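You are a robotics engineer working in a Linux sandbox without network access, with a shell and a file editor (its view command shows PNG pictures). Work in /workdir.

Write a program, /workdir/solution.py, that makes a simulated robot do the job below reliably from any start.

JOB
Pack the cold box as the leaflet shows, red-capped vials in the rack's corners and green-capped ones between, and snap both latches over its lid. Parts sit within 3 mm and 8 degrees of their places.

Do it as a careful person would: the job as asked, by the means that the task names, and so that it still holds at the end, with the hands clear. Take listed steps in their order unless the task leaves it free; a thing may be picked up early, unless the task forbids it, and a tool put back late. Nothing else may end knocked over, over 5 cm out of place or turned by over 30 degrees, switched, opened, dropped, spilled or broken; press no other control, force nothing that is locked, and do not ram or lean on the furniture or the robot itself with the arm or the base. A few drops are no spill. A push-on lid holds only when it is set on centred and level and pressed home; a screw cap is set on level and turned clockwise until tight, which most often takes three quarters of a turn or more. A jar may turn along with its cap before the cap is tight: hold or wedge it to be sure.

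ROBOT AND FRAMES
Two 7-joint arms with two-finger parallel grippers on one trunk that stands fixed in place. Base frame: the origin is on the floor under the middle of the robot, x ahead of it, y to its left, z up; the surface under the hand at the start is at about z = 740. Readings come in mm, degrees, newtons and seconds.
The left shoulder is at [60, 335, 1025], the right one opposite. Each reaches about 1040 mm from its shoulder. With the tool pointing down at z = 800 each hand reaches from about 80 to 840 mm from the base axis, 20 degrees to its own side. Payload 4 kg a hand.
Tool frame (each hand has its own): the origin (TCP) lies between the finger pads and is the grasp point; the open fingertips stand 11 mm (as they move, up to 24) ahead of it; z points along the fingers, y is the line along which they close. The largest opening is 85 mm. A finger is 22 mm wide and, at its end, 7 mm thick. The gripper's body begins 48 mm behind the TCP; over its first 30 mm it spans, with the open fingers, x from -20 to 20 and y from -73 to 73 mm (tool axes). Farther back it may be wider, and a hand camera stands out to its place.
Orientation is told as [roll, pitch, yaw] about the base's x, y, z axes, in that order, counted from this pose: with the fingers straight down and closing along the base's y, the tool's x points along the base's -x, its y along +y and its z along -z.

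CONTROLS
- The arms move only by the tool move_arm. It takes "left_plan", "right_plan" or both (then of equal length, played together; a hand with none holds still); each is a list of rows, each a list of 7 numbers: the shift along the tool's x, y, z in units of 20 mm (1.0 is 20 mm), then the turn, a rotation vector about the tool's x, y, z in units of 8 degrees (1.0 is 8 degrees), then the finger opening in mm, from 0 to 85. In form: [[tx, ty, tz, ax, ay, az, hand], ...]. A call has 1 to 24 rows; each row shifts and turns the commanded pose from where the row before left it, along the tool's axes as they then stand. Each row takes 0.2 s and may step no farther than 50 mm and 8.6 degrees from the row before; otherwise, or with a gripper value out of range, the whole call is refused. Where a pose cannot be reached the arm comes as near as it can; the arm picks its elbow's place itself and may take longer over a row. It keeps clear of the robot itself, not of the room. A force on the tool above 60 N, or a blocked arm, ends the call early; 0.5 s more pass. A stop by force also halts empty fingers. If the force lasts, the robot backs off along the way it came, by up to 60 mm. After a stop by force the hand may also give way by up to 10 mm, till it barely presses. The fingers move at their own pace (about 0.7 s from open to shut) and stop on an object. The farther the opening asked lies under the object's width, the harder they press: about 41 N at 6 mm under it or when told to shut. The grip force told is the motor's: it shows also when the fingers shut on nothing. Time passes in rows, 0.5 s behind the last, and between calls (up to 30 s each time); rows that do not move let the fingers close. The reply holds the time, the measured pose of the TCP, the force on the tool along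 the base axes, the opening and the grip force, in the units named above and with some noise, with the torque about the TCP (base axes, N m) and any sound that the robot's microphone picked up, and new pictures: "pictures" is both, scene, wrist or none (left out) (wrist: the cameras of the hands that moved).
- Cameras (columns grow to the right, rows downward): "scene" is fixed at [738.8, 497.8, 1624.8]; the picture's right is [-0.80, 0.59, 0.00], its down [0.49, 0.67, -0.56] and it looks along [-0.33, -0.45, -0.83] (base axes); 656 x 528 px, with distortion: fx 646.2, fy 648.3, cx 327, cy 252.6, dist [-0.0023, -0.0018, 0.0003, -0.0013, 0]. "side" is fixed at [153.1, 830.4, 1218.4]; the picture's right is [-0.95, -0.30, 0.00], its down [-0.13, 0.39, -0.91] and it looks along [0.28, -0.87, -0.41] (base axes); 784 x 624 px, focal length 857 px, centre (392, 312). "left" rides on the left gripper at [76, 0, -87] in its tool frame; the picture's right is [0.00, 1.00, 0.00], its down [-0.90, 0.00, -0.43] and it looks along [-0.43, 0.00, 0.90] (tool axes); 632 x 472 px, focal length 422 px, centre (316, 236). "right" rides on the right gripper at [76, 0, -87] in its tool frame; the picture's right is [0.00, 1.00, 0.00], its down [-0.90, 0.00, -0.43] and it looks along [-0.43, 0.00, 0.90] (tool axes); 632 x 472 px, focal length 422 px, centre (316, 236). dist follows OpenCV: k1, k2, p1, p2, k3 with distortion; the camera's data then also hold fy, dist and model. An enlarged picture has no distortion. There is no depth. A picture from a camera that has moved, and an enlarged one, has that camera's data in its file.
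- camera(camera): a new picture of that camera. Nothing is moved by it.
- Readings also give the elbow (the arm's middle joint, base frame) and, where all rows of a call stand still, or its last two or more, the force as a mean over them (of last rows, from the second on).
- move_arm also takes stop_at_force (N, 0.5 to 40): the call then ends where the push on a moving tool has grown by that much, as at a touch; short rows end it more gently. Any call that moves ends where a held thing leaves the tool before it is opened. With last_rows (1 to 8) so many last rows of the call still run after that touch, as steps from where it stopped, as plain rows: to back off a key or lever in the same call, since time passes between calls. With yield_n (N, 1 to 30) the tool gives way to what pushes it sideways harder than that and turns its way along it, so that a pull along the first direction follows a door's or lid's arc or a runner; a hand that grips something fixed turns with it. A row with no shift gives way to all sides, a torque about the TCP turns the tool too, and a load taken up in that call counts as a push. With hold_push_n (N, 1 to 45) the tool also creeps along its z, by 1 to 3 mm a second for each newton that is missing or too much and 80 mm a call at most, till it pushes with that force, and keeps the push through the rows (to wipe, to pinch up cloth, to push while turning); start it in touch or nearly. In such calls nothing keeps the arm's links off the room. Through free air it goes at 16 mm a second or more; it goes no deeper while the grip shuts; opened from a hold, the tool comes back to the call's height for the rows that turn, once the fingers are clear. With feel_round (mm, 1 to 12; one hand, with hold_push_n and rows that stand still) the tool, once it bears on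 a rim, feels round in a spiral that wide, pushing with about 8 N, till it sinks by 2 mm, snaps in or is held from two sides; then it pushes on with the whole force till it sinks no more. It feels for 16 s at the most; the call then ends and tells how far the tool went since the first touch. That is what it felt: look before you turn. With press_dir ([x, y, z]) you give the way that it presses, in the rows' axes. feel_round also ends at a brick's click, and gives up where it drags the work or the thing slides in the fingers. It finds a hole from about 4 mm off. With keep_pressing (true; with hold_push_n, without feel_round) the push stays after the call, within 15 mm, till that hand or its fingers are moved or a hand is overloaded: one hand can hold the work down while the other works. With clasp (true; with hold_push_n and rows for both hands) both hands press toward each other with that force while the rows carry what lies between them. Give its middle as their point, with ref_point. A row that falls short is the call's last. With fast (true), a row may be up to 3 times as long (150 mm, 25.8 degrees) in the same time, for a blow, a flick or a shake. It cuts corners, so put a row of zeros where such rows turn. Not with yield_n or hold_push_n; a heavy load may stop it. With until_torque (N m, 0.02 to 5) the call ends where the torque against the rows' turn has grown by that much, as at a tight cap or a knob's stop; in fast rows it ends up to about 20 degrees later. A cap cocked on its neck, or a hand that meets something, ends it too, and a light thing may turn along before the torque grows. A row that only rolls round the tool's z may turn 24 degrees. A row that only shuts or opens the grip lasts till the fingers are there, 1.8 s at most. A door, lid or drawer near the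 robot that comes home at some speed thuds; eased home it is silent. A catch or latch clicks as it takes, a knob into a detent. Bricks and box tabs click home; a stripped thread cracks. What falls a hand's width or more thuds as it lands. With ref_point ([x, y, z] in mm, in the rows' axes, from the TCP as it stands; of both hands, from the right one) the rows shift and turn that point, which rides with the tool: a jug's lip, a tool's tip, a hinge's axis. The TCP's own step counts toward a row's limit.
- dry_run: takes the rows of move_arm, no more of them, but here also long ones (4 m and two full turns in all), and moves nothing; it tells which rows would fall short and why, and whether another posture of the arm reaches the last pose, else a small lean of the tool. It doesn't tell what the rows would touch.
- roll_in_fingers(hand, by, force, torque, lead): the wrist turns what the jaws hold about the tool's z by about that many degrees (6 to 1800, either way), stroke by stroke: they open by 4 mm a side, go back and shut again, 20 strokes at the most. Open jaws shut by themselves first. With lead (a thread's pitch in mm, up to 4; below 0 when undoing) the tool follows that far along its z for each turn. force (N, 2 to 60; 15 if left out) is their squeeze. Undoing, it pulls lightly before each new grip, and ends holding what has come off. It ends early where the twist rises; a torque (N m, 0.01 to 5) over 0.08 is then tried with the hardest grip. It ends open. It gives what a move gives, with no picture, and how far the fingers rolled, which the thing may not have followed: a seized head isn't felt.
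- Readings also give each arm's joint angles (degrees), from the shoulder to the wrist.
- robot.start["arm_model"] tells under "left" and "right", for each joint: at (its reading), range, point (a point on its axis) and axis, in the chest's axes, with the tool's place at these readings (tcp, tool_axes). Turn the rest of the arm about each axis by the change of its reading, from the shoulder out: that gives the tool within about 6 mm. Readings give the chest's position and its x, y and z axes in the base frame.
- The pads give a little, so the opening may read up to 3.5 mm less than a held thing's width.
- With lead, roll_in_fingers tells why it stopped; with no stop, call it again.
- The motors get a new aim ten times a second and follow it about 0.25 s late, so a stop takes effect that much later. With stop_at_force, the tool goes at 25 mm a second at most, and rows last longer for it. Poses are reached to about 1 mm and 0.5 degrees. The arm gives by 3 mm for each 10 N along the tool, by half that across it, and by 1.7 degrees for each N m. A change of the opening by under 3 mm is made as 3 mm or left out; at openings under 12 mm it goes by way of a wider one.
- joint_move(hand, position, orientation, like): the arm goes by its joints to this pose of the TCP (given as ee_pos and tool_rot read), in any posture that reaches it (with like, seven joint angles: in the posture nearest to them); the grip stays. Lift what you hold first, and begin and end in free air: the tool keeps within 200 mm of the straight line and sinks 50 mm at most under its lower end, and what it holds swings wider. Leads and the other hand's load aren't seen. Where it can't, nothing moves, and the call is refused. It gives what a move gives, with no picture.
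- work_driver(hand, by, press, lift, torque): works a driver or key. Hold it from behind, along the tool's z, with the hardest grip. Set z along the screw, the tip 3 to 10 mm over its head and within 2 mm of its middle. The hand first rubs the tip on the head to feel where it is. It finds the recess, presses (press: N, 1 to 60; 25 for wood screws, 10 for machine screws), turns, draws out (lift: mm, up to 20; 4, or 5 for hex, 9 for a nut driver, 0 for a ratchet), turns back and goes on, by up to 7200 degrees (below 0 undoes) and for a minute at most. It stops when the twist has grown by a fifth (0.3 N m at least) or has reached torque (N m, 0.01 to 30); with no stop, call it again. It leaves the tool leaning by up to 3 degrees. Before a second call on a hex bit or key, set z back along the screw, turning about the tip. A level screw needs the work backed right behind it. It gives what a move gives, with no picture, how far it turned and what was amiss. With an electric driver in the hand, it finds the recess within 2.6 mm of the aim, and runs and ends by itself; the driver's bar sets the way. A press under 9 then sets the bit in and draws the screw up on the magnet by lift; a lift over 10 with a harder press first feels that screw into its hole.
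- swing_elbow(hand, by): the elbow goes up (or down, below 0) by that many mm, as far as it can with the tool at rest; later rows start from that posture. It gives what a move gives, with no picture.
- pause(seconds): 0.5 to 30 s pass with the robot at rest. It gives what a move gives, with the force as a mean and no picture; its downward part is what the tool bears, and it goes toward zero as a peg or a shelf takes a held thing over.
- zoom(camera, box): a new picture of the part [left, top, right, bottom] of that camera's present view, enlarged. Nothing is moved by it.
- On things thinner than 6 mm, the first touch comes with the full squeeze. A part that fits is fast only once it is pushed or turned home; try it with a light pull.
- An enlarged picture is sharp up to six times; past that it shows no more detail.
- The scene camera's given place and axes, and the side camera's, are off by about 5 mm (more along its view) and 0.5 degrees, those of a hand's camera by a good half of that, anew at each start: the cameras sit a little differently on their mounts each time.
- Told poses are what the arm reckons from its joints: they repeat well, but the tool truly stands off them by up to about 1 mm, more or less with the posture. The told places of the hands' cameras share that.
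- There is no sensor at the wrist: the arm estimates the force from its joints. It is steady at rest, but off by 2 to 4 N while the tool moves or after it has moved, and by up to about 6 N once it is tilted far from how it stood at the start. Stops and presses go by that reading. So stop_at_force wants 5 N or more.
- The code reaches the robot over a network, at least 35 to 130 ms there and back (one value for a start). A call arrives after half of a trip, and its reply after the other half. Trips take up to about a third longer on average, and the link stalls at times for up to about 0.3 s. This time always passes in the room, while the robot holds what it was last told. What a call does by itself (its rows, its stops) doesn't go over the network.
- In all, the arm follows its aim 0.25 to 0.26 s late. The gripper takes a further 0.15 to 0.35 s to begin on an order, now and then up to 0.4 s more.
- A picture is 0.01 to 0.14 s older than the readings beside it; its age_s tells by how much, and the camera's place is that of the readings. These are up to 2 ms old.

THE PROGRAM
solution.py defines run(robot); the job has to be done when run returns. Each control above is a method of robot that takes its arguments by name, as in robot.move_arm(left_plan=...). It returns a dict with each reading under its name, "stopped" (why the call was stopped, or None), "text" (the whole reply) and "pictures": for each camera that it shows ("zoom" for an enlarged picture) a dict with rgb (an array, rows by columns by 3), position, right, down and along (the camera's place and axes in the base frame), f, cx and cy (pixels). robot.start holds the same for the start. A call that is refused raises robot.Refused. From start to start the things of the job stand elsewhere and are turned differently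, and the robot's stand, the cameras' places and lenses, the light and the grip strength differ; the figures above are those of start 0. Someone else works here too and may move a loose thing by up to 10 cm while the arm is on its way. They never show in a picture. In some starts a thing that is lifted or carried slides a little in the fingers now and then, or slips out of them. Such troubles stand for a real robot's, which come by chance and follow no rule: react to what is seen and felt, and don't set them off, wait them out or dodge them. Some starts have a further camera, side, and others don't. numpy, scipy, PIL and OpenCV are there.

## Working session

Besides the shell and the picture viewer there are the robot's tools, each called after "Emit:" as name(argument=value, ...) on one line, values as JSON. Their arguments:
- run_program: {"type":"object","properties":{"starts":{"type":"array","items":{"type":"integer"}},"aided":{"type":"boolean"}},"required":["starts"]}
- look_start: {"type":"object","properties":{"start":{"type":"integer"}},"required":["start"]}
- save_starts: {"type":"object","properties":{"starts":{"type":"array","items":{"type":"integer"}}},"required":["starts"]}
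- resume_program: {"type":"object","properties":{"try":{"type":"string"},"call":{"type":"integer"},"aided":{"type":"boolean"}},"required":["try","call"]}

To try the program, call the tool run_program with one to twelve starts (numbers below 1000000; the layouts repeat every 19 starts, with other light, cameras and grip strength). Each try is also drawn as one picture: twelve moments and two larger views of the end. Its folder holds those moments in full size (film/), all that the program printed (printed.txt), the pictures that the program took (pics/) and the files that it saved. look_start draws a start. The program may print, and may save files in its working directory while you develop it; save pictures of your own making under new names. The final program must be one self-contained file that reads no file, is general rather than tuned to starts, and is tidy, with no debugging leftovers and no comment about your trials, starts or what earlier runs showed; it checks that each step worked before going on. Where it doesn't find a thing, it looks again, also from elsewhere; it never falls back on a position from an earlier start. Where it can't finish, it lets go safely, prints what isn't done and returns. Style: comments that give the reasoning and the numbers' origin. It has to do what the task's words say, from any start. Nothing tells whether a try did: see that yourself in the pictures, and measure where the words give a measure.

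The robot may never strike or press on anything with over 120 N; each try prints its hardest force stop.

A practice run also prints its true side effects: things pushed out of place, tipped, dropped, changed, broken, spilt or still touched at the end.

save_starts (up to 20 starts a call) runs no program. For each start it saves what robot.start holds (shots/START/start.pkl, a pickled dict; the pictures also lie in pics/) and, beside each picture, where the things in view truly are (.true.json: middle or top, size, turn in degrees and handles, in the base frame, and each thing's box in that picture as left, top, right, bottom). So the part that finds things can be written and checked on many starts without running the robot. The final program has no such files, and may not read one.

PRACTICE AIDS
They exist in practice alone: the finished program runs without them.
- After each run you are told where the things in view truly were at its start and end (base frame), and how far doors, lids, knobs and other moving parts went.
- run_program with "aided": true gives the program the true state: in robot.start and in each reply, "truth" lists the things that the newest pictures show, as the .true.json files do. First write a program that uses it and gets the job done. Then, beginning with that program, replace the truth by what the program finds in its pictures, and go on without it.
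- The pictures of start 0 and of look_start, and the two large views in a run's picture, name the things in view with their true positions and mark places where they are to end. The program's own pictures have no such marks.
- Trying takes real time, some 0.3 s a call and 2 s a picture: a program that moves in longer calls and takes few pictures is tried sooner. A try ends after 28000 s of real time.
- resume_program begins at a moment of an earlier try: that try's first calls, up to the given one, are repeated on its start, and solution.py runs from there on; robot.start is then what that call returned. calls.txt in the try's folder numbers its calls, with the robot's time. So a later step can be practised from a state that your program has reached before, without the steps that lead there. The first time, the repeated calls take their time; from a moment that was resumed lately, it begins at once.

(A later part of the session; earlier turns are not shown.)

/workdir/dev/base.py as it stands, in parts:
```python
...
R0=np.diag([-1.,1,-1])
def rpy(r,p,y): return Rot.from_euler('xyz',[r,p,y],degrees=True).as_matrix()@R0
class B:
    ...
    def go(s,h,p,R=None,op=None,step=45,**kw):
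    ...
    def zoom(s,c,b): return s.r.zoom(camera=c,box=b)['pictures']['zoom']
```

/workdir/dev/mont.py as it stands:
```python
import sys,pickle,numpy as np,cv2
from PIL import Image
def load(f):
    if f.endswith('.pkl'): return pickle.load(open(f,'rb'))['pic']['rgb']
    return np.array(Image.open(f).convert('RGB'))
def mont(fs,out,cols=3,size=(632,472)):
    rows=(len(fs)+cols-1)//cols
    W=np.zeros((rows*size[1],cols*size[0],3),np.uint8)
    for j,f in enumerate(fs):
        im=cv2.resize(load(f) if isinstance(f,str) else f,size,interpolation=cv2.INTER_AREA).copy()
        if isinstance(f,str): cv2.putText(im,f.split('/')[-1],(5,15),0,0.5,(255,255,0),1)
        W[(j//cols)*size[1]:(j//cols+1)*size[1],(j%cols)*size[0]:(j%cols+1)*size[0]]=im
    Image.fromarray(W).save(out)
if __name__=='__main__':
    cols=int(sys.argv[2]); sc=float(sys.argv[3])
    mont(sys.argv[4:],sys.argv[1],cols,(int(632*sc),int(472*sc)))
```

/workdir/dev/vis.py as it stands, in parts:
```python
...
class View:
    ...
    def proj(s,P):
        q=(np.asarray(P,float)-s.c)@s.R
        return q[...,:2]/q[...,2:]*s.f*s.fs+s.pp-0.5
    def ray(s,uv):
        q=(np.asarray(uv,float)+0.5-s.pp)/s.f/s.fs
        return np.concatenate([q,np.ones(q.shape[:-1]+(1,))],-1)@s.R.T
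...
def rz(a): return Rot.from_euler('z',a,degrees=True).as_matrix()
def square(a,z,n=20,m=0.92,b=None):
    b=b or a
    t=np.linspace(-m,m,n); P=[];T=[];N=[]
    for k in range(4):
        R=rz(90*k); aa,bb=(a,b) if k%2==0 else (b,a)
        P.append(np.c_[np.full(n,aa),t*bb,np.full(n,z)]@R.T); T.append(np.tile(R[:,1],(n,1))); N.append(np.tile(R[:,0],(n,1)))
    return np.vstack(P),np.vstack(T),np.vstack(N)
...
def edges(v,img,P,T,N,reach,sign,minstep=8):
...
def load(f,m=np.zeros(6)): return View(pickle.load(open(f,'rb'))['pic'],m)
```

```bash
cd /workdir/runs/006*; head -30 printed.txt; python3 - <<'E'
import sys; sys.path.insert(0,'/workdir/dev')
from vis import *
from base import rpy
from mont import mont
ims=[]
for n in 'abc':
    d=pickle.load(open(f'G{n}.pkl','rb')); v=View(d['pic']); r=d['read']
    p=np.array(r['left_ee_pos']); R=rpy(*r['left_tool_rot'])
    a,z=np.meshgrid(np.arange(-90,90,.3),np.arange(-120,45,.3))
    P=p+a[...,None]*R[:,0 if n=='a' else 1]+z[...,None]*R[:,2]
    uv=v.proj(P).astype(np.float32); im=cv2.remap(v.rgb,uv[...,0],uv[...,1],cv2.INTER_LINEAR)
    im=(255*(im/255.)**.6).astype(np.uint8)
    for t in range(-80,90,20): cv2.line(im,(int((t+90)/.3),0),(int((t+90)/.3),600),(255,0,0) if t else (255,255,0),1)
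    for t in range(-100,45,20): cv2.line(im,(0,int((t+120)/.3)),(600,int((t+120)/.3)),(255,0,0) if t else (255,255,0),1)
    ims.append(im)
mont(ims,'/workdir/pics/m.png',3,(600,550))
E
```

```text
right -> [ 450 -400 1100] at [449.5, -399.5, 1099.9] [0.4, -0.1, -60.3] F [1.9, 0.1, -1.1] op 85.1 0.1 stop None t 2.2
left -> [303.4 358.4 954.9] at [303.0, 358.0, 954.8] [24.4, 0.0, 17.7] F [1.1, -1.9, -0.8] op 15.2 0.1 stop None t 4.1
left -> [303.4 358.4 954.9] at [303.5, 357.8, 954.7] [-0.1, -24.5, 107.6] F [-0.9, -1.8, -1.3] op 15.2 0.2 stop None t 8.4
left -> [303.4 358.4 954.9] at [303.7, 358.8, 954.8] [0.0, -24.4, 107.6] F [-1.1, -1.5, -1.2] op 46.5 0.3 stop None t 10.9
left -> [500  40 950] at [500.6, 40.0, 949.9] [-0.2, 0.1, 90.0] F [-0.7, -0.4, 1.0] op 20.5 0.0 stop None t 14.6
x.4 [500.4, 40.4, 950.3] [-0.3, 0.2, 90.1] [-0.8, -0.4, 0.7]
x.4 [500.5, 40.4, 950.4] [-0.3, 0.2, 90.1] [-0.7, -0.5, 0.6]
x.4 [499.9, 39.5, 950.3] [-0.3, 0.2, 90.1] [-1.4, -0.5, 0.5]
x.4 [500.9, 39.0, 950.3] [-0.3, 0.2, 90.1] [-1.6, -0.6, 0.5]
x.4 [500.9, 39.0, 950.3] [-0.3, 0.2, 90.1] [-1.5, -0.7, 0.6]
x.4 [500.1, 38.4, 950.4] [-0.3, 0.2, 90.1] [-1.2, -0.1, 0.3]
x.4 [500.2, 38.4, 950.4] [-0.3, 0.2, 90.1] [-1.3, -0.1, 0.3]
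x.4 [501.1, 37.6, 950.4] [-0.3, 0.2, 90.1] [-0.9, 0.3, 0.6]
x1.5 [500.9, 35.7, 951.4] [-0.3, 0.2, 90.1] [-0.3, -0.4, 0.0]
x-1.5 [500.5, 37.8, 950.6] [-0.3, 0.2, 90.1] [-0.3, -1.1, 0.2]
x2 [500.1, 35.4, 951.0] [-0.3, 0.2, 90.1] [-1.1, -0.3, 0.1]
x-2 [500.1, 37.2, 950.8] [-0.3, 0.2, 90.1] [-1.2, -0.1, 1.0]
x3 [500.8, 34.3, 950.8] [-0.3, 0.2, 90.1] [-1.3, 0.9, 0.0]
x-3 [500.2, 37.4, 950.5] [-0.2, 0.2, 90.1] [-1.1, -0.2, 0.1]
updown y.4 [500.4, 37.4, 950.8] [-0.3, 0.2, 90.1] [-0.2, -0.8, 0.2]
updown y.4 [499.5, 36.8, 950.4] [-0.2, 0.1, 90.1] [0.6, -0.6, -0.6]
updown y.4 [498.8, 37.7, 950.4] [-0.3, 0.1, 90.1] [-0.4, 0.4, -0.7]
updown y.4 [498.9, 37.7, 950.5] [-0.3, 0.1, 90.1] [-0.9, -0.2, -2.1]
updown y.4 [498.8, 37.8, 950.4] [-0.2, 0.1, 90.1] [-0.8, 0.8, -0.7]
updown y-.4 [499.0, 37.7, 951.0] [-0.2, 0.1, 90.1] [-2.3, -0.2, 0.3]
updown y-.4 [499.2, 37.5, 950.7] [-0.3, 0.2, 90.1] [-1.7, 0.2, 0.8]
updown y-.4 [499.2, 37.6, 950.4] [-0.2, 0.1, 90.1] [-3.0, -0.7, 1.2]
updown y-.4 [499.8, 37.1, 950.4] [-0.2, 0.1, 90.1] [-1.3, 0.5, 1.9]
updown y-.4 [500.7, 38.0, 950.8] [-0.2, 0.1, 90.1] [-0.7, 0.5, 0.9]
updown pitch.2 [500.2, 37.4, 951.0] [-0.2, 0.1, 90.1] [0.3, 0.0, 0.5]
```

View /workdir/pics/m.png

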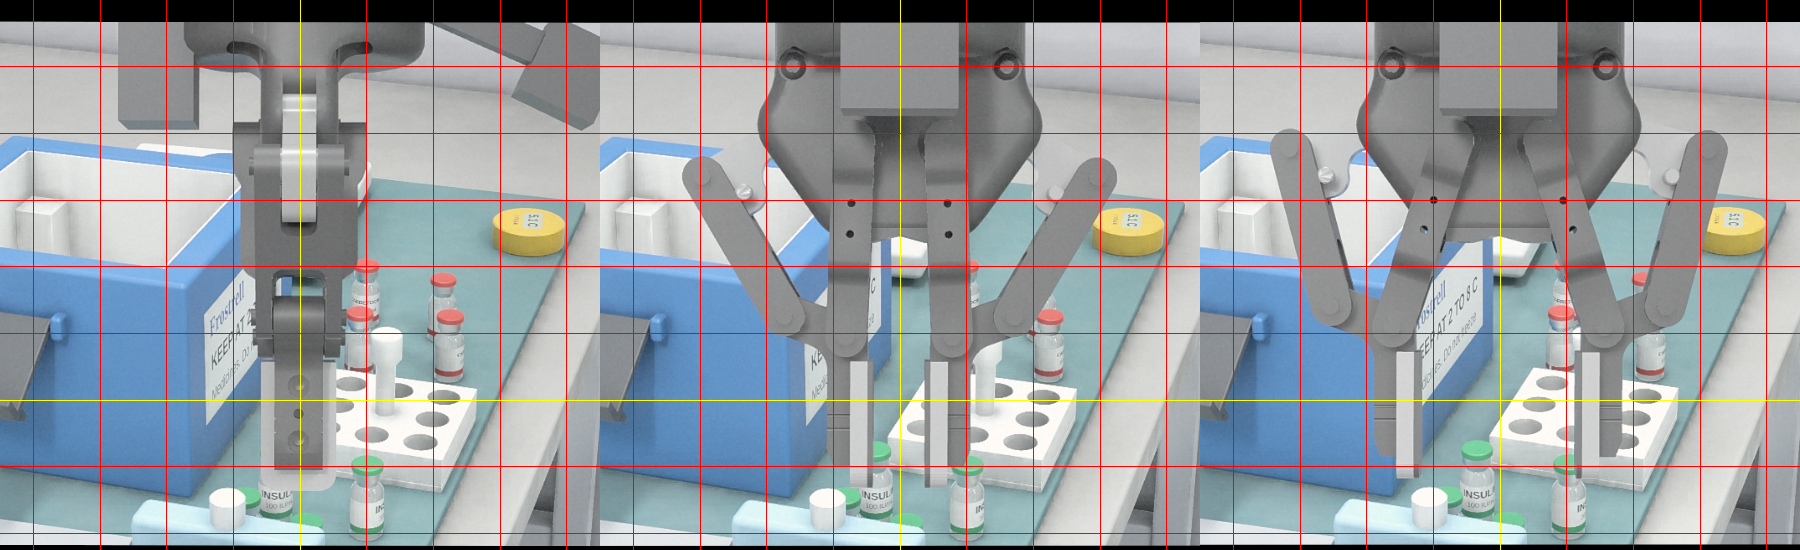

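```bash
cd /workdir; cat > dev/tri.py <<'E'
import sys; sys.path.insert(0,'/workdir/dev')
from vis import *
np.set_printoptions(precision=1,suppress=True)
M=pickle.load(open('/workdir/dev/m0.pkl','rb'))
L=lambda n:load(f'/workdir/runs/005_start0/{n}.pkl',M['L'])
def tri(*o):
    A=np.zeros((3,3));b=np.zeros(3)
    for v,uv in o:
        d=v.ray(uv); d/=np.linalg.norm(d); Q=np.eye(3)-np.outer(d,d); A+=Q; b+=Q@v.c
    P=np.linalg.solve(A,b)
    return (P-[525.8,16.7,0])@rz(.31), max(np.linalg.norm(v.proj(P)-uv) for v,uv in o).round(1)
a,b=L('Lg0z0'),L('Lg1z0')
for p,q in [((271,245),(902,223)),((290,226),(922,203)),((328,262),(962,240)),((370,226),(1000,202)),((388,244),(1020,220)),((294,46),(927,172)),((360,45),(993,171)),((184,235),(816,374))]:
    print(tri((a,p),(b,(q[0]-632,q[1]))))
a,b,c=L('Ll0z0'),L('Ll1z0'),L('Ll3z0')
print('latch')
for p,q,r in [((153,807),(832,542),(1368,651)),(None,(1084,539),(1562,508)),((450,637),(843,930),None),((462,465),(1082,928),(1764,825)),((538,514),None,(1816,848))]:
    o=[]
    if p:o.append((a,(p[0],p[1]-472)))
    if q:o.append((b,(q[0]-632,q[1]-472)))
    if r:o.append((c,(r[0]-1264,r[1]-472)))
    print(tri(*o))
E
python3 dev/tri.py; python3 - <<'E'
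import sys; sys.path.insert(0,'/workdir/dev')
from mont import *
fs=[f'/workdir/shots/{s}/pics/000_{c}.png' for s in range(1,19) for c in('right','left')]
mont([load(f) for f in fs],'/workdir/pics/m.png',6,(316,236))
c=load('/workdir/runs/005_start0/Ll0.pkl');
mont([c,load('/workdir/runs/005_start0/Ll3.pkl')],'/workdir/pics/m2.png',2)
E
```

```text
(array([ 42.8,  35.9, 804.6]), np.float64(0.3))
(array([ 40.4,  36. , 804.3]), np.float64(0.7))
(array([ 40.3,  40.6, 804.9]), np.float64(1.5))
(array([ 35.6,  40.8, 804.4]), np.float64(0.4))
(array([ 35.6,  43.1, 804.8]), np.float64(0.4))
(array([ 40.3,  36.1, 765. ]), np.float64(0.9))
(array([ 35.6,  40.8, 764.8]), np.float64(1.6))
(array([ 63. ,  42. , 765.7]), np.float64(0.6))
latch
(array([ 14.8,  86.7, 838.3]), np.float64(1.0))
(array([-16.6,  86.1, 837.3]), np.float64(1.1))
(array([ 15. , 127.4, 809.9]), np.float64(0.3))
(array([-16.7, 127.4, 808.7]), np.float64(1.3))
(array([-16.4, 136.5, 816.9]), np.float64(0.7))
```

View /workdir/pics/m.png

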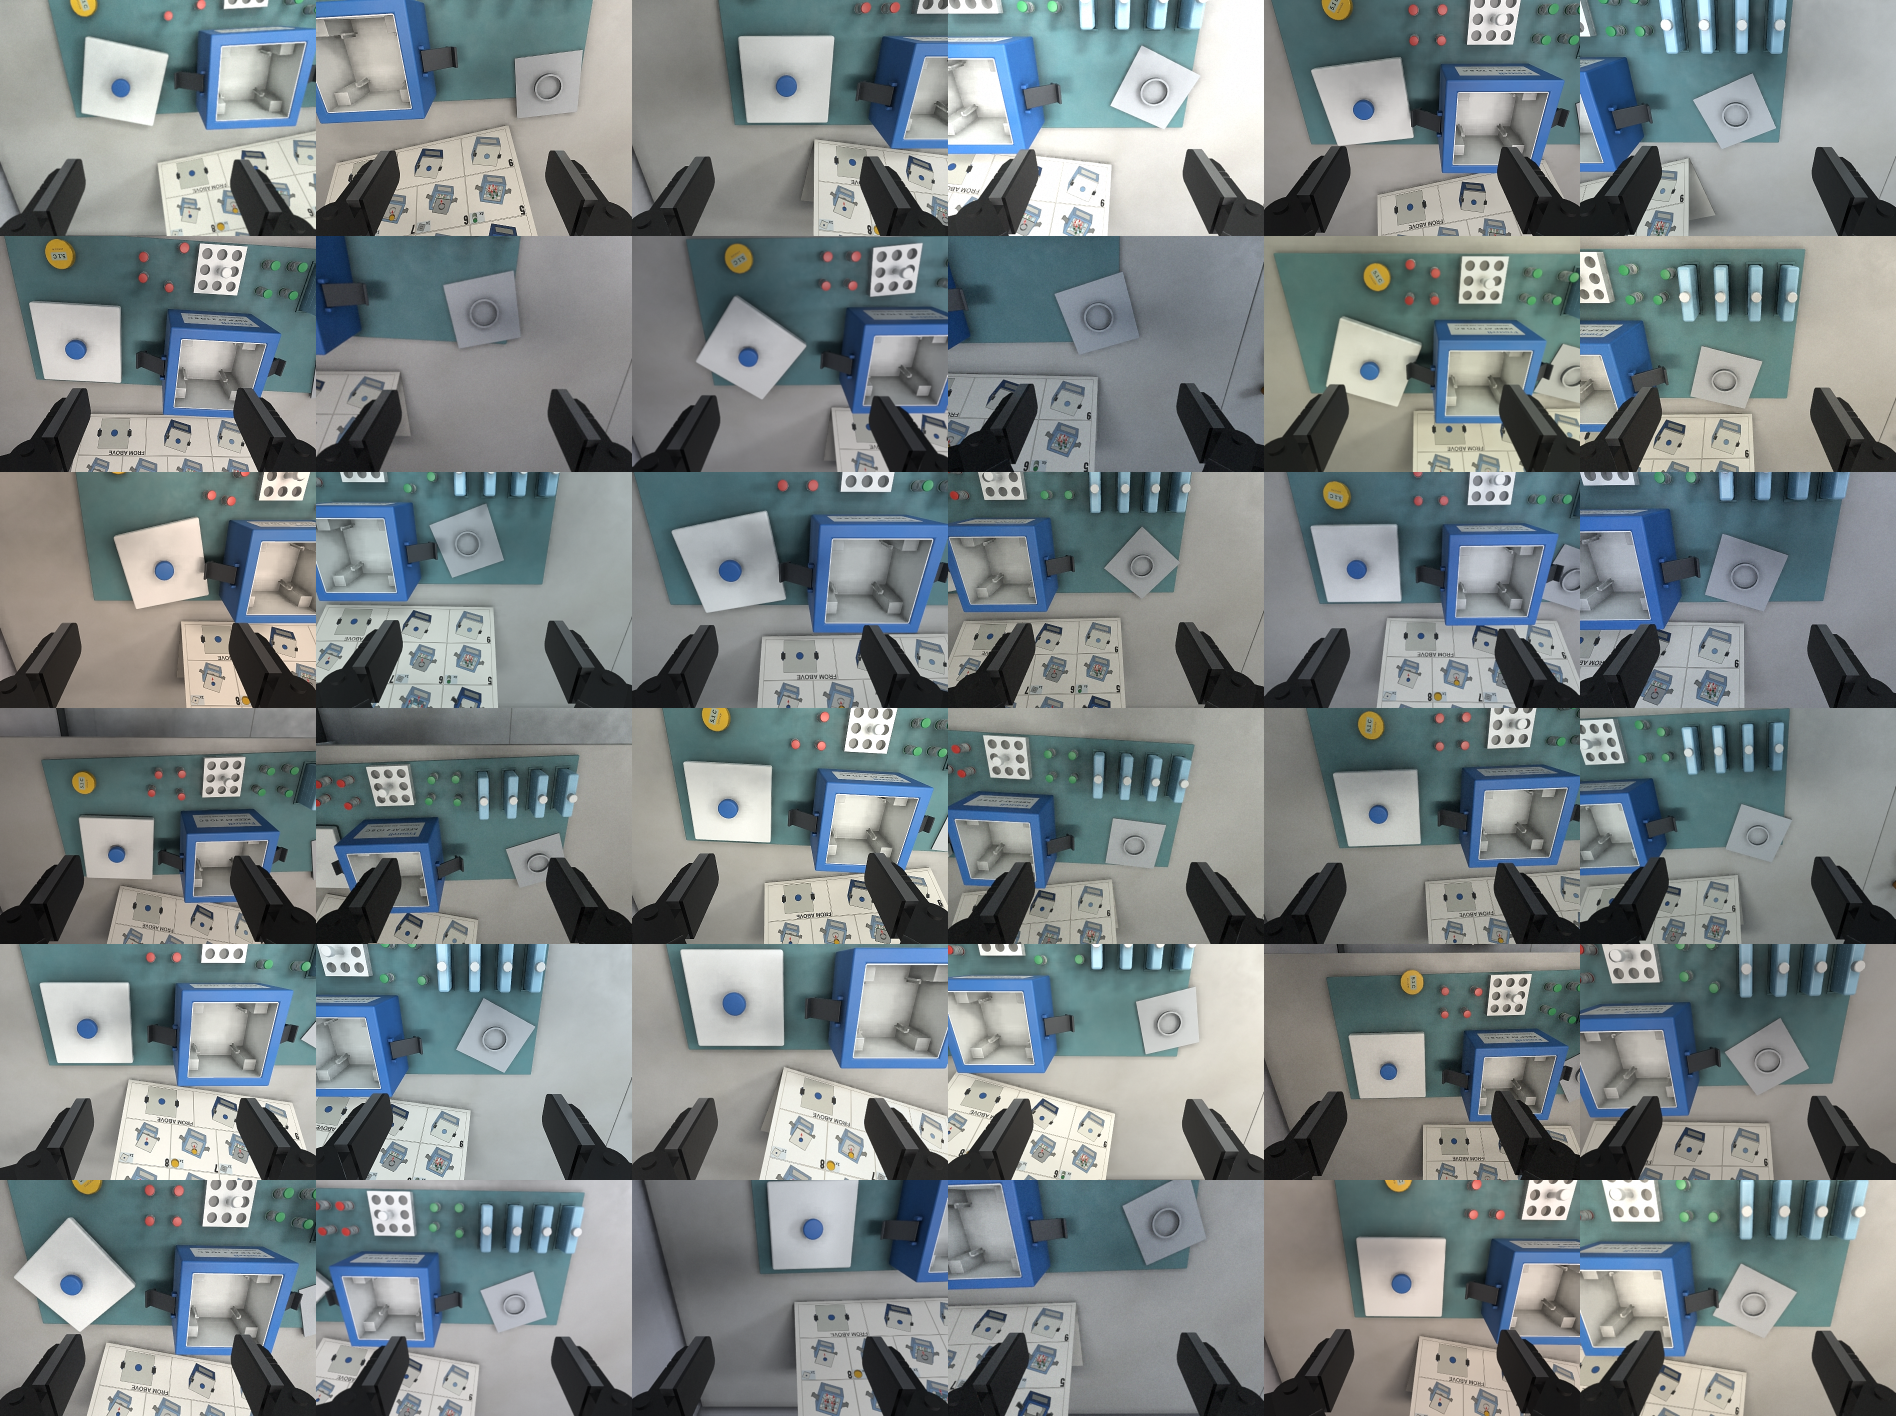

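Emit:
save_starts(starts=[19,20,21,22,23,24,25,26,27,28,29,30,31,32,33,34,35,36,37])

```text
shots/19: start.pkl, pics/000_scene.true.json, pics/000_right.true.json, pics/000_left.true.json, pics/000_side.true.json
shots/20: start.pkl, pics/000_scene.true.json, pics/000_right.true.json, pics/000_left.true.json, pics/000_side.true.json
shots/21: start.pkl, pics/000_scene.true.json, pics/000_right.true.json, pics/000_left.true.json, pics/000_side.true.json
shots/22: start.pkl, pics/000_scene.true.json, pics/000_right.true.json, pics/000_left.true.json, pics/000_side.true.json
shots/23: start.pkl, pics/000_scene.true.json, pics/000_right.true.json, pics/000_left.true.json, pics/000_side.true.json
shots/24: start.pkl, pics/000_scene.true.json, pics/000_right.true.json, pics/000_left.true.json, pics/000_side.true.json
shots/25: start.pkl, pics/000_scene.true.json, pics/000_right.true.json, pics/000_left.true.json, pics/000_side.true.json
shots/26: start.pkl, pics/000_scene.true.json, pics/000_right.true.json, pics/000_left.true.json, pics/000_side.true.json
shots/27: start.pkl, pics/000_scene.true.json, pics/000_right.true.json, pics/000_left.true.json, pics/000_side.true.json
shots/28: start.pkl, pics/000_scene.true.json, pics/000_right.true.json, pics/000_left.true.json, pics/000_side.true.json
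shots/29: start.pkl, pics/000_scene.true.json, pics/000_right.true.json, pics/000_left.true.json, pics/000_side.true.json
shots/30: start.pkl, pics/000_scene.true.json, pics/000_right.true.json, pics/000_left.true.json, pics/000_side.true.json
shots/31: start.pkl, pics/000_scene.true.json, pics/000_right.true.json, pics/000_left.true.json, pics/000_side.true.json
shots/32: start.pkl, pics/000_scene.true.json, pics/000_right.true.json, pics/000_left.true.json, pics/000_side.true.json
shots/33: start.pkl, pics/000_scene.true.json, pics/000_right.true.json, pics/000_left.true.json, pics/000_side.true.json
shots/34: start.pkl, pics/000_scene.true.json, pics/000_right.true.json, pics/000_left.true.json, pics/000_side.true.json
shots/35: start.pkl, pics/000_scene.true.json, pics/000_right.true.json, pics/000_left.true.json, pics/000_side.true.json
shots/36: start.pkl, pics/000_scene.true.json, pics/000_right.true.json, pics/000_left.true.json, pics/000_side.true.json
shots/37: start.pkl, pics/000_scene.true.json, pics/000_right.true.json, pics/000_left.true.json, pics/000_side.true.json
```

```bash
cd /workdir; cat > dev/cols.py <<'E'
import sys; sys.path.insert(0,'/workdir/dev')
from vis import *
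import glob,collections
def wb(rgb):
    a=rgb[::3,::3].reshape(-1,3).astype(np.float32); g=np.ones(3,np.float32)
    for lim in(.3,.18,.1):
        b=a*g; mx=b.max(1); sel=((mx-b.min(1))<lim*mx)&(a.max(1)<250)&(mx>25)
        m=np.median(a[sel]/a[sel].mean(1,keepdims=True),0); g=1/m
    return g
S=collections.defaultdict(list)
for s in range(38):
    d=pickle.load(open(f'/workdir/shots/{s}/start.pkl','rb'))
    for c in('left','right'):
        v=View(d['pictures'][c]); g=wb(v.rgb); im=cv2.GaussianBlur(v.rgb.astype(np.float32)*g/255,(0,0),1)
        hsv=cv2.cvtColor(im,cv2.COLOR_RGB2HSV)
        S['gain'].append(g)
        for t in json.load(open(f'/workdir/shots/{s}/pics/000_{c}.true.json'))['things']:
            x,y,_=t['centre']; n=t['name']; z=t['foot_top_z'][1]
            pts={'blue cold box':[('rim',[x-75,y,863]),('side',[x-83,y+70,820]),('mat',[x-100,y+65,748])],'coolant pack':[('packtop',[x+25,y,803]),('cap',[x,y,816])],'grey inner cover':[('cover',[x+42,y,752])],'yellow temperature logger':[('log',[x+17,y,764])],'white vial rack':[('rack',[x-12,y+12,767])]}.get(n,[(n[:3],[x,y,z])])
            for k,P in pts:
                u,w=v.proj(P).round().astype(int)
                if 3<u<628 and 3<w<290:
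                    h=hsv[w,u].copy()
                    if k=='red' and h[0]>180:h[0]-=360
                    S[k].append(h)
np.set_printoptions(precision=2,suppress=True,linewidth=200)
for k,a in S.items():
    a=np.array(a); print(k,len(a),*[np.percentile(a[:,i],[0,3,10,50,90,97,100]) for i in range(3)])
E
python3 dev/cols.py; python3 - <<'E'
import json,glob
for s in (0,19,1,20,5,24):
    seen={}
    for f in glob.glob(f'/workdir/shots/{s}/pics/*.true.json'):
        for t in json.load(open(f))['things']: seen[(t['name'][:5],tuple(map(int,t['centre'])))]=int(t['yaw'])
    print(s,[(k,v) for k,v in sorted(seen.items()) if k[0] in('blue ','grey ','white','red-c')])
import pickle
print([s for s in range(38) if 'side' not in pickle.load(open(f'/workdir/shots/{s}/start.pkl','rb'))['pictures']])
E
```

```text
gain 76 [0.92 0.92 0.94 0.99 1.05 1.08 1.1 ] [0.96 0.98 0.98 0.99 1.   1.01 1.01] [0.94 0.95 0.95 1.02 1.07 1.09 1.1 ]
rim 53 [214.65 214.72 215.14 215.84 216.56 217.25 217.34] [0.54 0.56 0.58 0.61 0.66 0.67 0.67] [0.64 0.65 0.67 0.75 0.88 0.93 0.94]
side 53 [201.41 204.71 210.88 213.97 215.17 215.41 215.48] [0.09 0.19 0.39 0.59 0.68 0.7  0.72] [0.3  0.34 0.38 0.48 0.6  0.65 0.82]
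mat 60 [186.45 186.98 188.51 191.14 192.52 193.25 194.8 ] [0.22 0.24 0.26 0.27 0.29 0.3  0.32] [0.37 0.39 0.41 0.47 0.56 0.59 0.72]
packtop 123 [169.33 187.68 197.77 203.48 204.98 205.44 233.2 ] [0.02 0.14 0.19 0.3  0.32 0.33 0.36] [0.59 0.65 0.68 0.82 0.98 1.01 1.04]
cap 92 [  5.14  19.52  33.18 212.41 227.82 250.94 352.81] [0.   0.01 0.01 0.03 0.05 0.07 0.14] [0.65 0.67 0.7  0.82 0.99 1.01 1.04]
rack 36 [  9.46  11.99  25.85 212.14 234.77 282.66 317.57] [0.   0.   0.01 0.02 0.06 0.09 0.1 ] [0.63 0.76 0.79 0.88 1.02 1.04 1.06]
red 111 [-166.63   -3.66   -0.8     1.18    1.94    2.37    2.66] [0.05 0.29 0.36 0.46 0.68 0.71 0.73] [0.37 0.41 0.55 0.72 0.89 0.93 0.99]
gre 140 [136.52 137.77 138.6  141.56 151.24 170.69 184.05] [0.25 0.29 0.33 0.46 0.53 0.56 0.58] [0.33 0.39 0.48 0.6  0.73 0.79 0.96]
cover 33 [210.77 211.23 216.5  218.88 221.92 223.06 231.5 ] [0.04 0.05 0.05 0.06 0.07 0.08 0.08] [0.5  0.55 0.57 0.62 0.78 0.9  1.  ]
log 24 [ 41.95  42.41  43.06  43.81  44.74  83.98 166.15] [0.2  0.41 0.56 0.66 0.73 0.75 0.75] [0.24 0.4  0.55 0.66 0.79 0.87 0.88]
0 [(('blue ', (525, 16, 805)), -89), (('grey ', (511, 210, 754)), 94), (('red-c', (354, -70, 767)), -59), (('red-c', (370, -117, 767)), 44), (('red-c', (402, -59, 767)), -27), (('red-c', (417, -123, 767)), -167), (('white', (367, 15, 780)), -89)]
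19 [(('blue ', (525, 16, 805)), -89), (('grey ', (511, 210, 754)), 94), (('red-c', (354, -70, 767)), -59), (('red-c', (370, -117, 767)), 44), (('red-c', (402, -59, 767)), -27), (('red-c', (417, -123, 767)), -167), (('white', (367, 15, 780)), -89)]
1 [(('blue ', (432, -42, 805)), -87), (('grey ', (492, 268, 754)), -173), (('red-c', (265, -136, 767)), -57), (('red-c', (268, -181, 767)), -17), (('red-c', (310, -133, 767)), -137), (('red-c', (328, -190, 767)), -5), (('white', (275, -50, 780)), -87)]
20 [(('blue ', (432, -42, 805)), -87), (('grey ', (492, 268, 754)), -173), (('red-c', (265, -136, 767)), -57), (('red-c', (268, -180, 767)), -17), (('red-c', (310, -133, 767)), -137), (('red-c', (328, -190, 767)), -5), (('white', (275, -50, 780)), -87)]
5 [(('blue ', (528, 30, 805)), -89), (('grey ', (570, 363, 754)), 107), (('red-c', (357, -102, 767)), -19), (('red-c', (357, -57, 767)), -59), (('red-c', (402, -102, 767)), -99), (('red-c', (402, -57, 767)), -139), (('white', (380, 18, 780)), 5)]
24 [(('blue ', (528, 30, 805)), -89), (('grey ', (570, 363, 754)), 107), (('red-c', (357, -102, 767)), -19), (('red-c', (357, -57, 767)), -59), (('red-c', (402, -102, 767)), -99), (('red-c', (402, -57, 767)), -139), (('white', (380, 18, 780)), 5)]
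[]
```

```bash
cd /workdir; cat > t3.py <<'E'
import sys; sys.path.insert(0,'/workdir/dev')
from vis import *
from base import rpy
import glob
np.set_printoptions(precision=3,suppress=True,linewidth=200)
for H,h in(('L','left'),('R','right')):
    o=[]
    for f in glob.glob(f'runs/004_start0/{H}*.pkl'):
        d=pickle.load(open(f,'rb')); v=View(d['pic']); r=d['read']; R=rpy(*r[h+'_tool_rot'])
        o.append(np.r_[R.T@(v.c0-r[h+'_ee_pos']),Rot.from_matrix(R.T@v.R0@rz(-90)).as_rotvec(degrees=True)])
    print(np.mean(o,0),np.std(o,0))
    o=[]
    for s in range(38):
        r=pickle.load(open(f'shots/{s}/start.pkl','rb')); v=View(r['pictures'][h]); R=rpy(*r[h+'_tool_rot'])
        o.append(np.r_[R.T@(v.c0-r[h+'_ee_pos']),Rot.from_matrix(R.T@v.R0@rz(-90)).as_rotvec(degrees=True),v.f[0],v.pp,v.rgb.shape[:2]])
    print(np.mean(o,0),np.std(o,0))
# side zooms: heights on the axis of a pack, the rack and a vial
import PIL.Image as I
for f in sorted(glob.glob('runs/003_start0/pics/*zoom.json'))[-3:-1]:
    p=json.load(open(f)); p['rgb']=np.array(I.open(f[:-4]+'png')); v=View(p); print(f,p['rgb'].shape)
    c=[385,302] if '013' in f or f==sorted(glob.glob('runs/003_start0/pics/*zoom.json'))[-3] else [367,15]
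    sx=632/p['rgb'].shape[1]; sy=472/p['rgb'].shape[0]
    print([(z,(v.proj([*c,z])*[sx,sy]).round().tolist()) for z in (748,767,790,800,804,812,816)])
E
python3 t3.py
```

```text
[ 76.169  -0.251 -87.105   0.001 -25.498   0.051] [0.542 0.503 0.175 0.039 0.043 0.025]
[ 76.062   0.081 -87.206  -0.011 -25.488  -0.01  422.3   316.    236.    472.    632.   ] [0.608 0.759 0.162 0.049 0.055 0.052 0.    0.    0.    0.    0.   ]
[ 76.622  -0.35  -86.773   0.026 -25.486   0.048] [0.678 0.534 0.165 0.046 0.038 0.035]
[ 76.616   0.367 -86.829  -0.008 -25.493  -0.006 422.3   316.    236.    472.    632.   ] [0.915 0.822 0.242 0.051 0.054 0.061 0.    0.    0.    0.    0.   ]
runs/003_start0/pics/014_zoom.json (624, 784, 3)
[(748, [377.0, 444.0]), (767, [373.0, 371.0]), (790, [369.0, 281.0]), (800, [367.0, 241.0]), (804, [366.0, 225.0]), (812, [365.0, 192.0]), (816, [364.0, 176.0])]
runs/003_start0/pics/015_zoom.json (624, 784, 3)
[(748, [292.0, 332.0]), (767, [294.0, 253.0]), (790, [296.0, 156.0]), (800, [297.0, 114.0]), (804, [298.0, 97.0]), (812, [299.0, 62.0]), (816, [299.0, 45.0])]
```

```bash
cd /workdir; cat > t4.py <<'E'
import sys; sys.path.insert(0,'/workdir/dev')
from vis import *
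from base import rpy
import glob
np.set_printoptions(precision=2,suppress=True,linewidth=200)
for H,h in(('L','left'),):
    for f in sorted(glob.glob(f'runs/004_start0/{H}*.pkl')):
        d=pickle.load(open(f,'rb')); v=View(d['pic']); r=d['read']; R=rpy(*r[h+'_tool_rot'])
        print(f[-11:],r[h+'_ee_pos'], v.c0-R@[76,0,-87]-r[h+'_ee_pos'], r[h+'_joint angles'], r['chest position'])
E
python3 t4.py
cat dev/base.py > solution.py; cat >> solution.py <<'E'
import pickle
np.set_printoptions(precision=2,suppress=True,linewidth=200)
def hand(yaw,lean): return Rot.from_euler('z',yaw,degrees=True).as_matrix()@Rot.from_euler('y',lean,degrees=True).as_matrix()@R0
def run(robot):
    b=B(robot)
    b.go('right',[450,-400,1100],rpy(0,0,-60))
    b.go('left',[525,45,985],hand(90,10),85)
    log=[]
    def mv(tag,*rows):
        L=robot.move_arm(left_plan=[[r[0]/20,r[1]/20,r[2]/20,r[3]/8,r[4]/8,r[5]/8,85] for r in [list(r)+[0]*(6-len(r)) for r in rows]])
        C=robot.camera(camera='left'); log.append((tag,{k:v for k,v in L.items() if k!='pictures'},C))
    for i in range(3): mv('0',(0,))
    for i in range(8): mv('x.4',(.4,))
    for i in range(8): mv('y.3',(0,.3))
    for i in range(5): mv('updown',(0,0,-20),(0,0,20))
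    pickle.dump(log,open('log.pkl','wb'))
    print(robot.dry_run(left_plan=[[0,10,0,0,0,0,85],[-20,10,0,0,0,0,85]]))
    print(robot.dry_run(left_plan=[[0,1,0,0,0,0,85]]))
E
```

```text
0/Lbox0.pkl [510.8, 16.2, 1062.0] [0.1 0.7 0.1] [20.7, 37.1, -31.2, 55.7, 18.2, 91.3, 134.0] [0.0, -0.0, 1024.9]
0/Lbox1.pkl [566.6, 15.7, 989.4] [0.15 0.35 0.07] [22.2, 58.9, -29.8, 26.6, 16.3, 109.4, 142.7] [0.0, -0.0, 1024.9]
0/Lbox2.pkl [497.0, 15.9, 993.0] [ 0.59  0.39 -0.07] [23.4, 28.7, -28.1, 84.2, 27.2, 62.4, 121.3] [0.0, -0.0, 1024.9]
0/Lbox3.pkl [525.2, -0.0, 994.5] [ 0.63 -0.02  0.28] [36.4, 43.8, -7.7, 52.0, 13.0, 91.1, 47.5] [0.0, -0.0, 1024.9]
0/Lbox4.pkl [525.1, 57.1, 989.1] [ 0.64 -0.07  0.12] [11.6, 30.8, -17.7, 79.4, -5.2, 64.4, 65.7] [0.0, -0.0, 1024.9]
0/Lbox5.pkl [525.6, -7.5, 1090.7] [0.63 0.25 0.03] [31.5, 39.6, -12.0, 41.9, 7.8, 99.1, 50.2] [0.0, -0.0, 1024.9]
0/Lbox6.pkl [539.1, 16.3, 1062.1] [0.95 0.47 0.43] [36.0, 37.8, 7.1, 49.5, -4.4, 92.9, -30.4] [0.0, -0.0, 1024.9]
0/Lbox7.pkl [483.7, 15.4, 988.6] [0.86 0.54 0.16] [48.8, 24.6, 9.9, 87.9, 6.3, 56.6, -43.1] [0.0, -0.0, 1024.9]
0/Lbox8.pkl [520.2, 21.6, 995.6] [1.02 0.19 0.07] [31.9, 35.8, -3.7, 65.6, 2.5, 78.6, 9.1] [0.0, -0.0, 1024.9]
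0/Lbox9.pkl [529.6, 20.9, 995.8] [ 0.64 -0.03  0.17] [21.5, 39.3, -24.7, 62.6, 15.8, 81.1, 91.6] [0.0, -0.0, 1024.9]
Lcover0.pkl [535.4, 230.6, 918.1] [0.54 0.37 0.22] [-14.6, 46.8, -49.4, 77.2, 29.6, 80.1, 144.5] [0.0, -0.0, 1024.9]
Lcover1.pkl [511.1, 225.5, 920.5] [ 0.56 -0.15  0.07] [-5.1, 30.8, -27.3, 93.4, 15.7, 59.6, 63.3] [0.0, -0.0, 1024.9]
Lcover2.pkl [486.3, 229.5, 918.7] [1.02 0.6  0.13] [12.0, 19.9, -3.7, 109.0, 5.8, 41.9, -19.4] [0.0, -0.0, 1024.9]
/Lpack0.pkl [410.0, 275.3, 968.5] [0.29 0.45 0.22] [-27.6, 26.5, -50.3, 99.1, 17.0, 74.0, 152.4] [0.0, -0.0, 1024.9]
/Lpack1.pkl [386.5, 270.0, 970.9] [ 0.45 -0.05  0.03] [-17.8, 10.7, -32.6, 111.6, 6.8, 59.5, 72.1] [0.0, -0.0, 1024.9]
/Lpack2.pkl [361.0, 274.5, 968.9] [1.11 0.24 0.12] [-13.8, -0.9, -25.3, 124.0, 1.9, 46.8, -12.6] [0.0, -0.0, 1024.9]
/Lrack0.pkl [391.8, 14.6, 938.9] [0.34 0.49 0.43] [16.2, 36.6, -38.5, 84.8, 14.6, 72.0, 124.7] [0.0, -0.0, 1024.9]
/Lrack1.pkl [367.2, 10.2, 940.7] [ 0.9   0.05 -0.  ] [35.5, 25.4, -15.1, 95.4, 7.4, 60.5, 37.2] [0.0, -0.0, 1024.9]
/Lrack2.pkl [342.1, 15.0, 938.7] [0.91 0.51 0.12] [59.0, 18.1, 6.5, 107.2, 8.0, 48.9, -57.7] [0.0, -0.0, 1024.9]
```

Emit:
run_program(starts=[0], aided=true)

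```text
start 0: the program ran to its end; ended at 27 s after 52 calls; force stops 0; side effects: none; picture: runs/008_start0/film.png
truly, at the start (base frame, mm): blue cold box middle [525.0, 16.0, 805.0], turned -89.0 degrees; coolant pack middle [385.0, 355.0, 782.0], turned 1.0 degrees; coolant pack middle [385.0, 302.0, 782.0], turned 1.0 degrees; coolant pack middle [386.0, 249.0, 782.0], turned 1.0 degrees; coolant pack middle [386.0, 196.0, 782.0], turned 1.0 degrees; white vial rack middle [367.0, 15.0, 780.0], turned -89.0 degrees; red-capped vial middle [402.0, -59.0, 767.0], turned -27.0 degrees; green-capped vial middle [397.0, 100.0, 767.0], turned -139.0 degrees; red-capped vial middle [417.0, -123.0, 767.0], turned -167.0 degrees; green-capped vial middle [397.0, 145.0, 767.0], turned -99.0 degrees; green-capped vial middle [352.0, 100.0, 767.0], turned -59.0 degrees; red-capped vial middle [354.0, -70.0, 767.0], turned -59.0 degrees; green-capped vial middle [364.0, 158.0, 767.0], turned 104.0 degrees; red-capped vial middle [370.0, -117.0, 767.0], turned 44.0 degrees; grey inner cover middle [511.0, 210.0, 754.0], turned 94.0 degrees; yellow temperature logger middle [350.0, -269.0, 756.0], turned 99.0 degrees
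truly, at the end (base frame, mm): blue cold box middle [525.0, 16.0, 805.0], turned -89.0 degrees; coolant pack middle [385.0, 355.0, 782.0], turned 1.0 degrees; coolant pack middle [385.0, 302.0, 782.0], turned 1.0 degrees; coolant pack middle [386.0, 249.0, 782.0], turned 1.0 degrees; coolant pack middle [386.0, 196.0, 782.0], turned 1.0 degrees; white vial rack middle [367.0, 15.0, 780.0], turned -89.0 degrees; red-capped vial middle [402.0, -59.0, 767.0], turned -27.0 degrees; green-capped vial middle [397.0, 100.0, 767.0], turned -139.0 degrees; red-capped vial middle [417.0, -123.0, 767.0], turned -167.0 degrees; green-capped vial middle [397.0, 145.0, 767.0], turned -99.0 degrees; green-capped vial middle [352.0, 100.0, 767.0], turned -59.0 degrees; red-capped vial middle [354.0, -70.0, 767.0], turned -59.0 degrees; green-capped vial middle [364.0, 158.0, 767.0], turned 104.0 degrees; red-capped vial middle [370.0, -117.0, 767.0], turned 44.0 degrees; grey inner cover middle [511.0, 210.0, 754.0], turned 94.0 degrees; yellow temperature logger middle [350.0, -269.0, 756.0], turned 99.0 degrees
yaw': 99.0, 'tilt': 0, 'foot_top_z': [748.0, 764.0]}], 'pictures': {}}
{'stopped': None, 'text': 'every row is in reach', 'every row is in reach': '', 'truth': [{'name': 'blue cold box', 'centre': [525.0, 16.0, 805.0], 'size': [184.0, 166.0, 115.0], 'yaw': -89.0, 'tilt': 0, 'foot_top_z': [748.0, 863.0]}, {'name': 'coolant pack', 'centre': [385.0, 355.0, 782.0], 'size': [82.0, 19.0, 68.0], 'yaw': 1.0, 'tilt': 0, 'foot_top_z': [748.0, 816.0]}, {'name': 'coolant pack', 'centre': [385.0, 302.0, 782.0], 'size': [82.0, 19.0, 68.0], 'yaw': 1.0, 'tilt': 0, 'foot_top_z': [748.0, 816.0]}, {'name': 'coolant pack', 'centre': [386.0, 249.0, 782.0], 'size': [82.0, 19.0, 68.0], 'yaw': 1.0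, 'tilt': 0, 'foot_top_z': [748.0, 816.0]}, {'name': 'coolant pack', 'centre': [386.0, 196.0, 782.0], 'size': [82.0, 19.0, 68.0], 'yaw': 1.0, 'tilt': 0, 'foot_top_z': [748.0, 816.0]}, {'name': 'white vial rack', 'centre': [367.0, 15.0, 780.0], 'size': [79.0, 79.0, 64.0], 'yaw': -89.0, 'tilt': 0, 'foot_top_z': [748.0, 812.0]}, {'name': 'red-capped vial', 'centre': [402.0, -59.0, 767.0], 'size': [16.0, 16.0, 38.0], 'yaw': -27.0, 'tilt': 0, 'foot_top_z': [748.0, 786.0]}, {'name': 'green-capped vial', 'centre': [397.0, 100.0, 767.0], 'size': [16.0, 16.0, 38.0], 'yaw': -139.0, 'tilt': 0, 'foot_top_z': [748.0, 786.0]}, {'name': 'red-capped vial', 'centre': [417.0, -123.0, 767.0], 'size': [16.0, 16.0, 38.0], 'yaw': -167.0, 'tilt': 0, 'foot_top_z': [748.0, 786.0]}, {'name': 'green-capped vial', 'centre': [397.0, 145.0, 767.0], 'size': [16.0, 16.0, 38.0], 'yaw': -99.0, 'tilt': 0, 'foot_top_z': [748.0, 786.0]}, {'name': 'green-capped vial', 'centre': [352.0, 100.0, 767.0], 'size': [16.0, 16.0, 38.0], 'yaw': -59.0, 'tilt': 0, 'foot_top_z': [748.0, 786.0]}, {'name': 'red-capped vial', 'centre': [354.0, -70.0, 767.0], 'size': [16.0, 16.0, 38.0], 'yaw': -59.0, 'tilt': 0, 'foot_top_z': [748.0, 786.0]}, {'name': 'green-capped vial', 'centre': [364.0, 158.0, 767.0], 'size': [16.0, 16.0, 38.0], 'yaw': 104.0, 'tilt': 0, 'foot_top_z': [748.0, 786.0]}, {'name': 'red-capped vial', 'centre': [370.0, -117.0, 767.0], 'size': [16.0, 16.0, 38.0], 'yaw': 44.0, 'tilt': 0, 'foot_top_z': [748.0, 786.0]}, {'name': 'grey inner cover', 'centre': [511.0, 210.0, 754.0], 'size': [126.0, 126.0, 12.0], 'yaw': 94.0, 'tilt': 0, 'foot_top_z': [748.0, 760.0]}, {'name': 'yellow temperature logger', 'centre': [350.0, -269.0, 756.0], 'size': [46.0, 46.0, 16.0], 'yaw': 99.0, 'tilt': 0, 'foot_top_z': [748.0, 764.0]}],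 'pictures': {}}
```

```bash
cd /workdir; cat > t5.py <<'E'
import sys; sys.path.insert(0,'/workdir/dev')
from vis import *
from base import rpy
import glob
np.set_printoptions(precision=2,suppress=True,linewidth=200)
M=pickle.load(open('/workdir/dev/m0.pkl','rb'))
log=pickle.load(open(glob.glob('runs/007*/log.pkl')[0],'rb'))
for tag,L,C in log:
    v=View(C['pictures']['left'],M['L']); R=rpy(*C['left_tool_rot'])
    def model(x):
        P,T,N=square(65.5,0,40); R=rz(x[3]); return P@R.T+x[:3],T@R.T,N@R.T
    x=np.array([525.8,16.7,861.3,.3])
    for reach in(4,2,2):
        q,n,ok=edges(v,v.grey,*model(x),reach,-1,25)
        x=least_squares(lambda x:np.sum((v.proj(model(x)[0])-q)*n,1)[ok],x,loss='cauchy',f_scale=.5).x
    cam=v.c0-R@[76,0,-87]; err=x[:3]-[525.8,16.7,861.3]
    print(tag,'move',L['left_ee_pos'],'camcall',C['left_ee_pos'],'fromcam',cam,'true',cam-err,C['left_tool_rot'],C['chest position'])
E
python3 t5.py
```

```text
Traceback (most recent call last):
  File "/workdir/t5.py", line 7, in <module>
    log=pickle.load(open(glob.glob('runs/007*/log.pkl')[0],'rb'))
                         ~~~~~~~~~~~~~~~~~~~~~~~~~~~~~~^^^
IndexError: list index out of range
```

```bash
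cd /workdir; sed -i 's/007\*/008*/' t5.py; python3 t5.py; sed -n 3p runs/008*/printed.txt | cut -c1-600
```

```text
{'stopped': None, 'text': "left hand would fall short: row 2 (row 2: the arm would meet the robot's body; short by 143.0 mm and 0.0 degrees; another posture of the arm reaches the last pose)", 'left hand would fall short': "row 2 (row 2: the arm would meet the robot's body; short by 143.0 mm and 0.0 degrees; another posture of the arm reaches the last pose)", 'truth': [{'name': 'blue cold box', 'centre': [525.0, 16.0, 805.0], 'size': [184.0, 166.0, 115.0], 'yaw': -89.0, 'tilt': 0, 'foot_top_z': [748.0, 863.0]}, {'name': 'coolant pack', 'centre': [385.0, 355.0, 782.0], 'size': [82.0, 19.0, 68.0Traceback (most recent call last):
  File "/workdir/t5.py", line 9, in <module>
    v=View(C['pictures']['left'],M['L']); R=rpy(*C['left_tool_rot'])
                                                 ~^^^^^^^^^^^^^^^^^
KeyError: 'left_tool_rot'
```

```bash
cd /workdir; sed -i "s/R=rpy(\*C\['left_tool_rot'\])/R=rpy(*L['left_tool_rot'])/; s/,'camcall',C\['left_ee_pos'\]//; s/C\['left_tool_rot'\],C\['chest position'\]/L['left_tool_rot'],L['left_contact_force']/" t5.py; echo "print([k for k in C])" >> t5.py; python3 t5.py
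```

```text
0 move [525.5, 44.8, 984.7] fromcam [526.05  44.78 985.13] true [526.12  45.02 984.94] [-0.1, 9.8, 90.0] [-3.0, -0.4, -0.5]
0 move [525.5, 44.8, 984.8] fromcam [526.05  44.78 985.23] true [526.12  45.01 985.01] [-0.1, 9.8, 90.0] [-3.1, -0.4, -0.5]
0 move [525.5, 44.8, 984.7] fromcam [526.05  44.78 985.13] true [526.13  45.   984.93] [-0.1, 9.8, 90.0] [-3.0, -0.4, -0.5]
x.4 move [525.5, 44.8, 984.7] fromcam [526.05  44.78 985.13] true [526.14  45.01 984.96] [-0.1, 9.8, 90.0] [-2.9, -0.4, -0.5]
x.4 move [524.8, 43.8, 984.6] fromcam [525.35  44.18 984.73] true [525.38  44.09 984.86] [-0.1, 9.8, 90.0] [-2.7, 0.1, -0.7]
x.4 move [524.9, 43.9, 984.8] fromcam [525.45  44.38 984.93] true [525.42  44.23 985.03] [-0.1, 9.8, 90.0] [-2.9, 0.1, -0.7]
x.4 move [525.5, 43.5, 984.6] fromcam [526.15  43.28 985.03] true [526.29  43.55 984.86] [-0.1, 9.8, 90.0] [-2.1, 0.3, 0.1]
x.4 move [525.3, 43.2, 984.6] fromcam [525.85  42.88 985.13] true [526.35  43.5  984.97] [-0.1, 9.8, 90.0] [-1.8, 0.3, 0.1]
x.4 move [525.1, 42.7, 984.8] fromcam [525.65  42.78 985.33] true [525.7   42.81 984.99] [-0.1, 9.8, 90.0] [-2.4, 0.3, -0.4]
x.4 move [525.1, 42.7, 984.7] fromcam [525.75  42.78 985.23] true [525.73  42.82 984.9 ] [-0.1, 9.8, 90.0] [-2.4, 0.3, -0.3]
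x.4 move [525.1, 41.6, 985.2] fromcam [525.55  41.48 985.33] true [525.67  41.84 985.36] [-0.1, 9.8, 90.0] [-1.4, 0.9, 0.7]
y.3 move [525.1, 41.7, 985.6] fromcam [525.65  41.68 985.73] true [525.65  41.85 985.8 ] [-0.1, 9.8, 90.0] [-1.5, 0.9, 0.7]
y.3 move [525.1, 41.7, 985.5] fromcam [525.65  41.58 985.63] true [525.65  41.84 985.69] [-0.1, 9.8, 90.0] [-1.4, 1.0, 0.8]
y.3 move [525.1, 41.7, 985.5] fromcam [525.65  41.58 985.63] true [525.65  41.85 985.68] [-0.1, 9.8, 90.0] [-1.5, 0.9, 0.6]
y.3 move [524.3, 42.3, 985.6] fromcam [524.75  42.48 985.73] true [524.88  42.47 985.78] [-0.1, 9.8, 90.0] [-1.7, 1.0, 1.0]
y.3 move [523.6, 41.2, 985.6] fromcam [523.95  41.38 985.73] true [524.2   41.38 985.58] [-0.1, 9.8, 90.0] [-1.4, 1.0, 0.7]
y.3 move [523.7, 41.3, 985.8] fromcam [524.05  41.58 985.83] true [524.25  41.5  985.77] [-0.1, 9.8, 90.0] [-1.4, 1.0, 0.8]
y.3 move [523.7, 41.3, 985.7] fromcam [524.05  41.48 985.83] true [524.25  41.5  985.71] [-0.1, 9.8, 90.0] [-1.5, 1.0, 0.8]
y.3 move [522.7, 42.1, 985.7] fromcam [523.35  42.08 985.83] true [523.42  42.19 985.84] [-0.1, 9.8, 90.0] [-1.5, 1.2, 0.4]
updown move [522.7, 41.8, 986.2] fromcam [523.3   41.41 985.83] true [523.79  41.88 986.3 ] [-0.2, 9.9, 90.0] [-0.6, -0.3, 3.3]
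updown move [522.7, 41.3, 985.8] fromcam [523.4   41.41 985.53] true [523.36  41.33 985.86] [-0.2, 9.9, 90.0] [-0.9, 0.7, 1.0]
updown move [522.9, 41.5, 986.0] fromcam [523.6   41.68 985.93] true [523.78  41.5  986.22] [-0.2, 9.8, 90.0] [0.9, 0.6, -1.4]
updown move [522.6, 42.0, 986.1] fromcam [523.1   41.91 985.93] true [523.18  41.91 985.82] [-0.2, 9.9, 90.0] [-0.1, 0.8, -1.6]
updown move [522.9, 42.1, 986.3] fromcam [523.8   41.81 986.43] true [523.82  42.04 986.11] [-0.2, 9.9, 90.0] [0.3, -0.5, 0.0]
['stopped', 'text', 'taken', 'truth', 'pictures']
```

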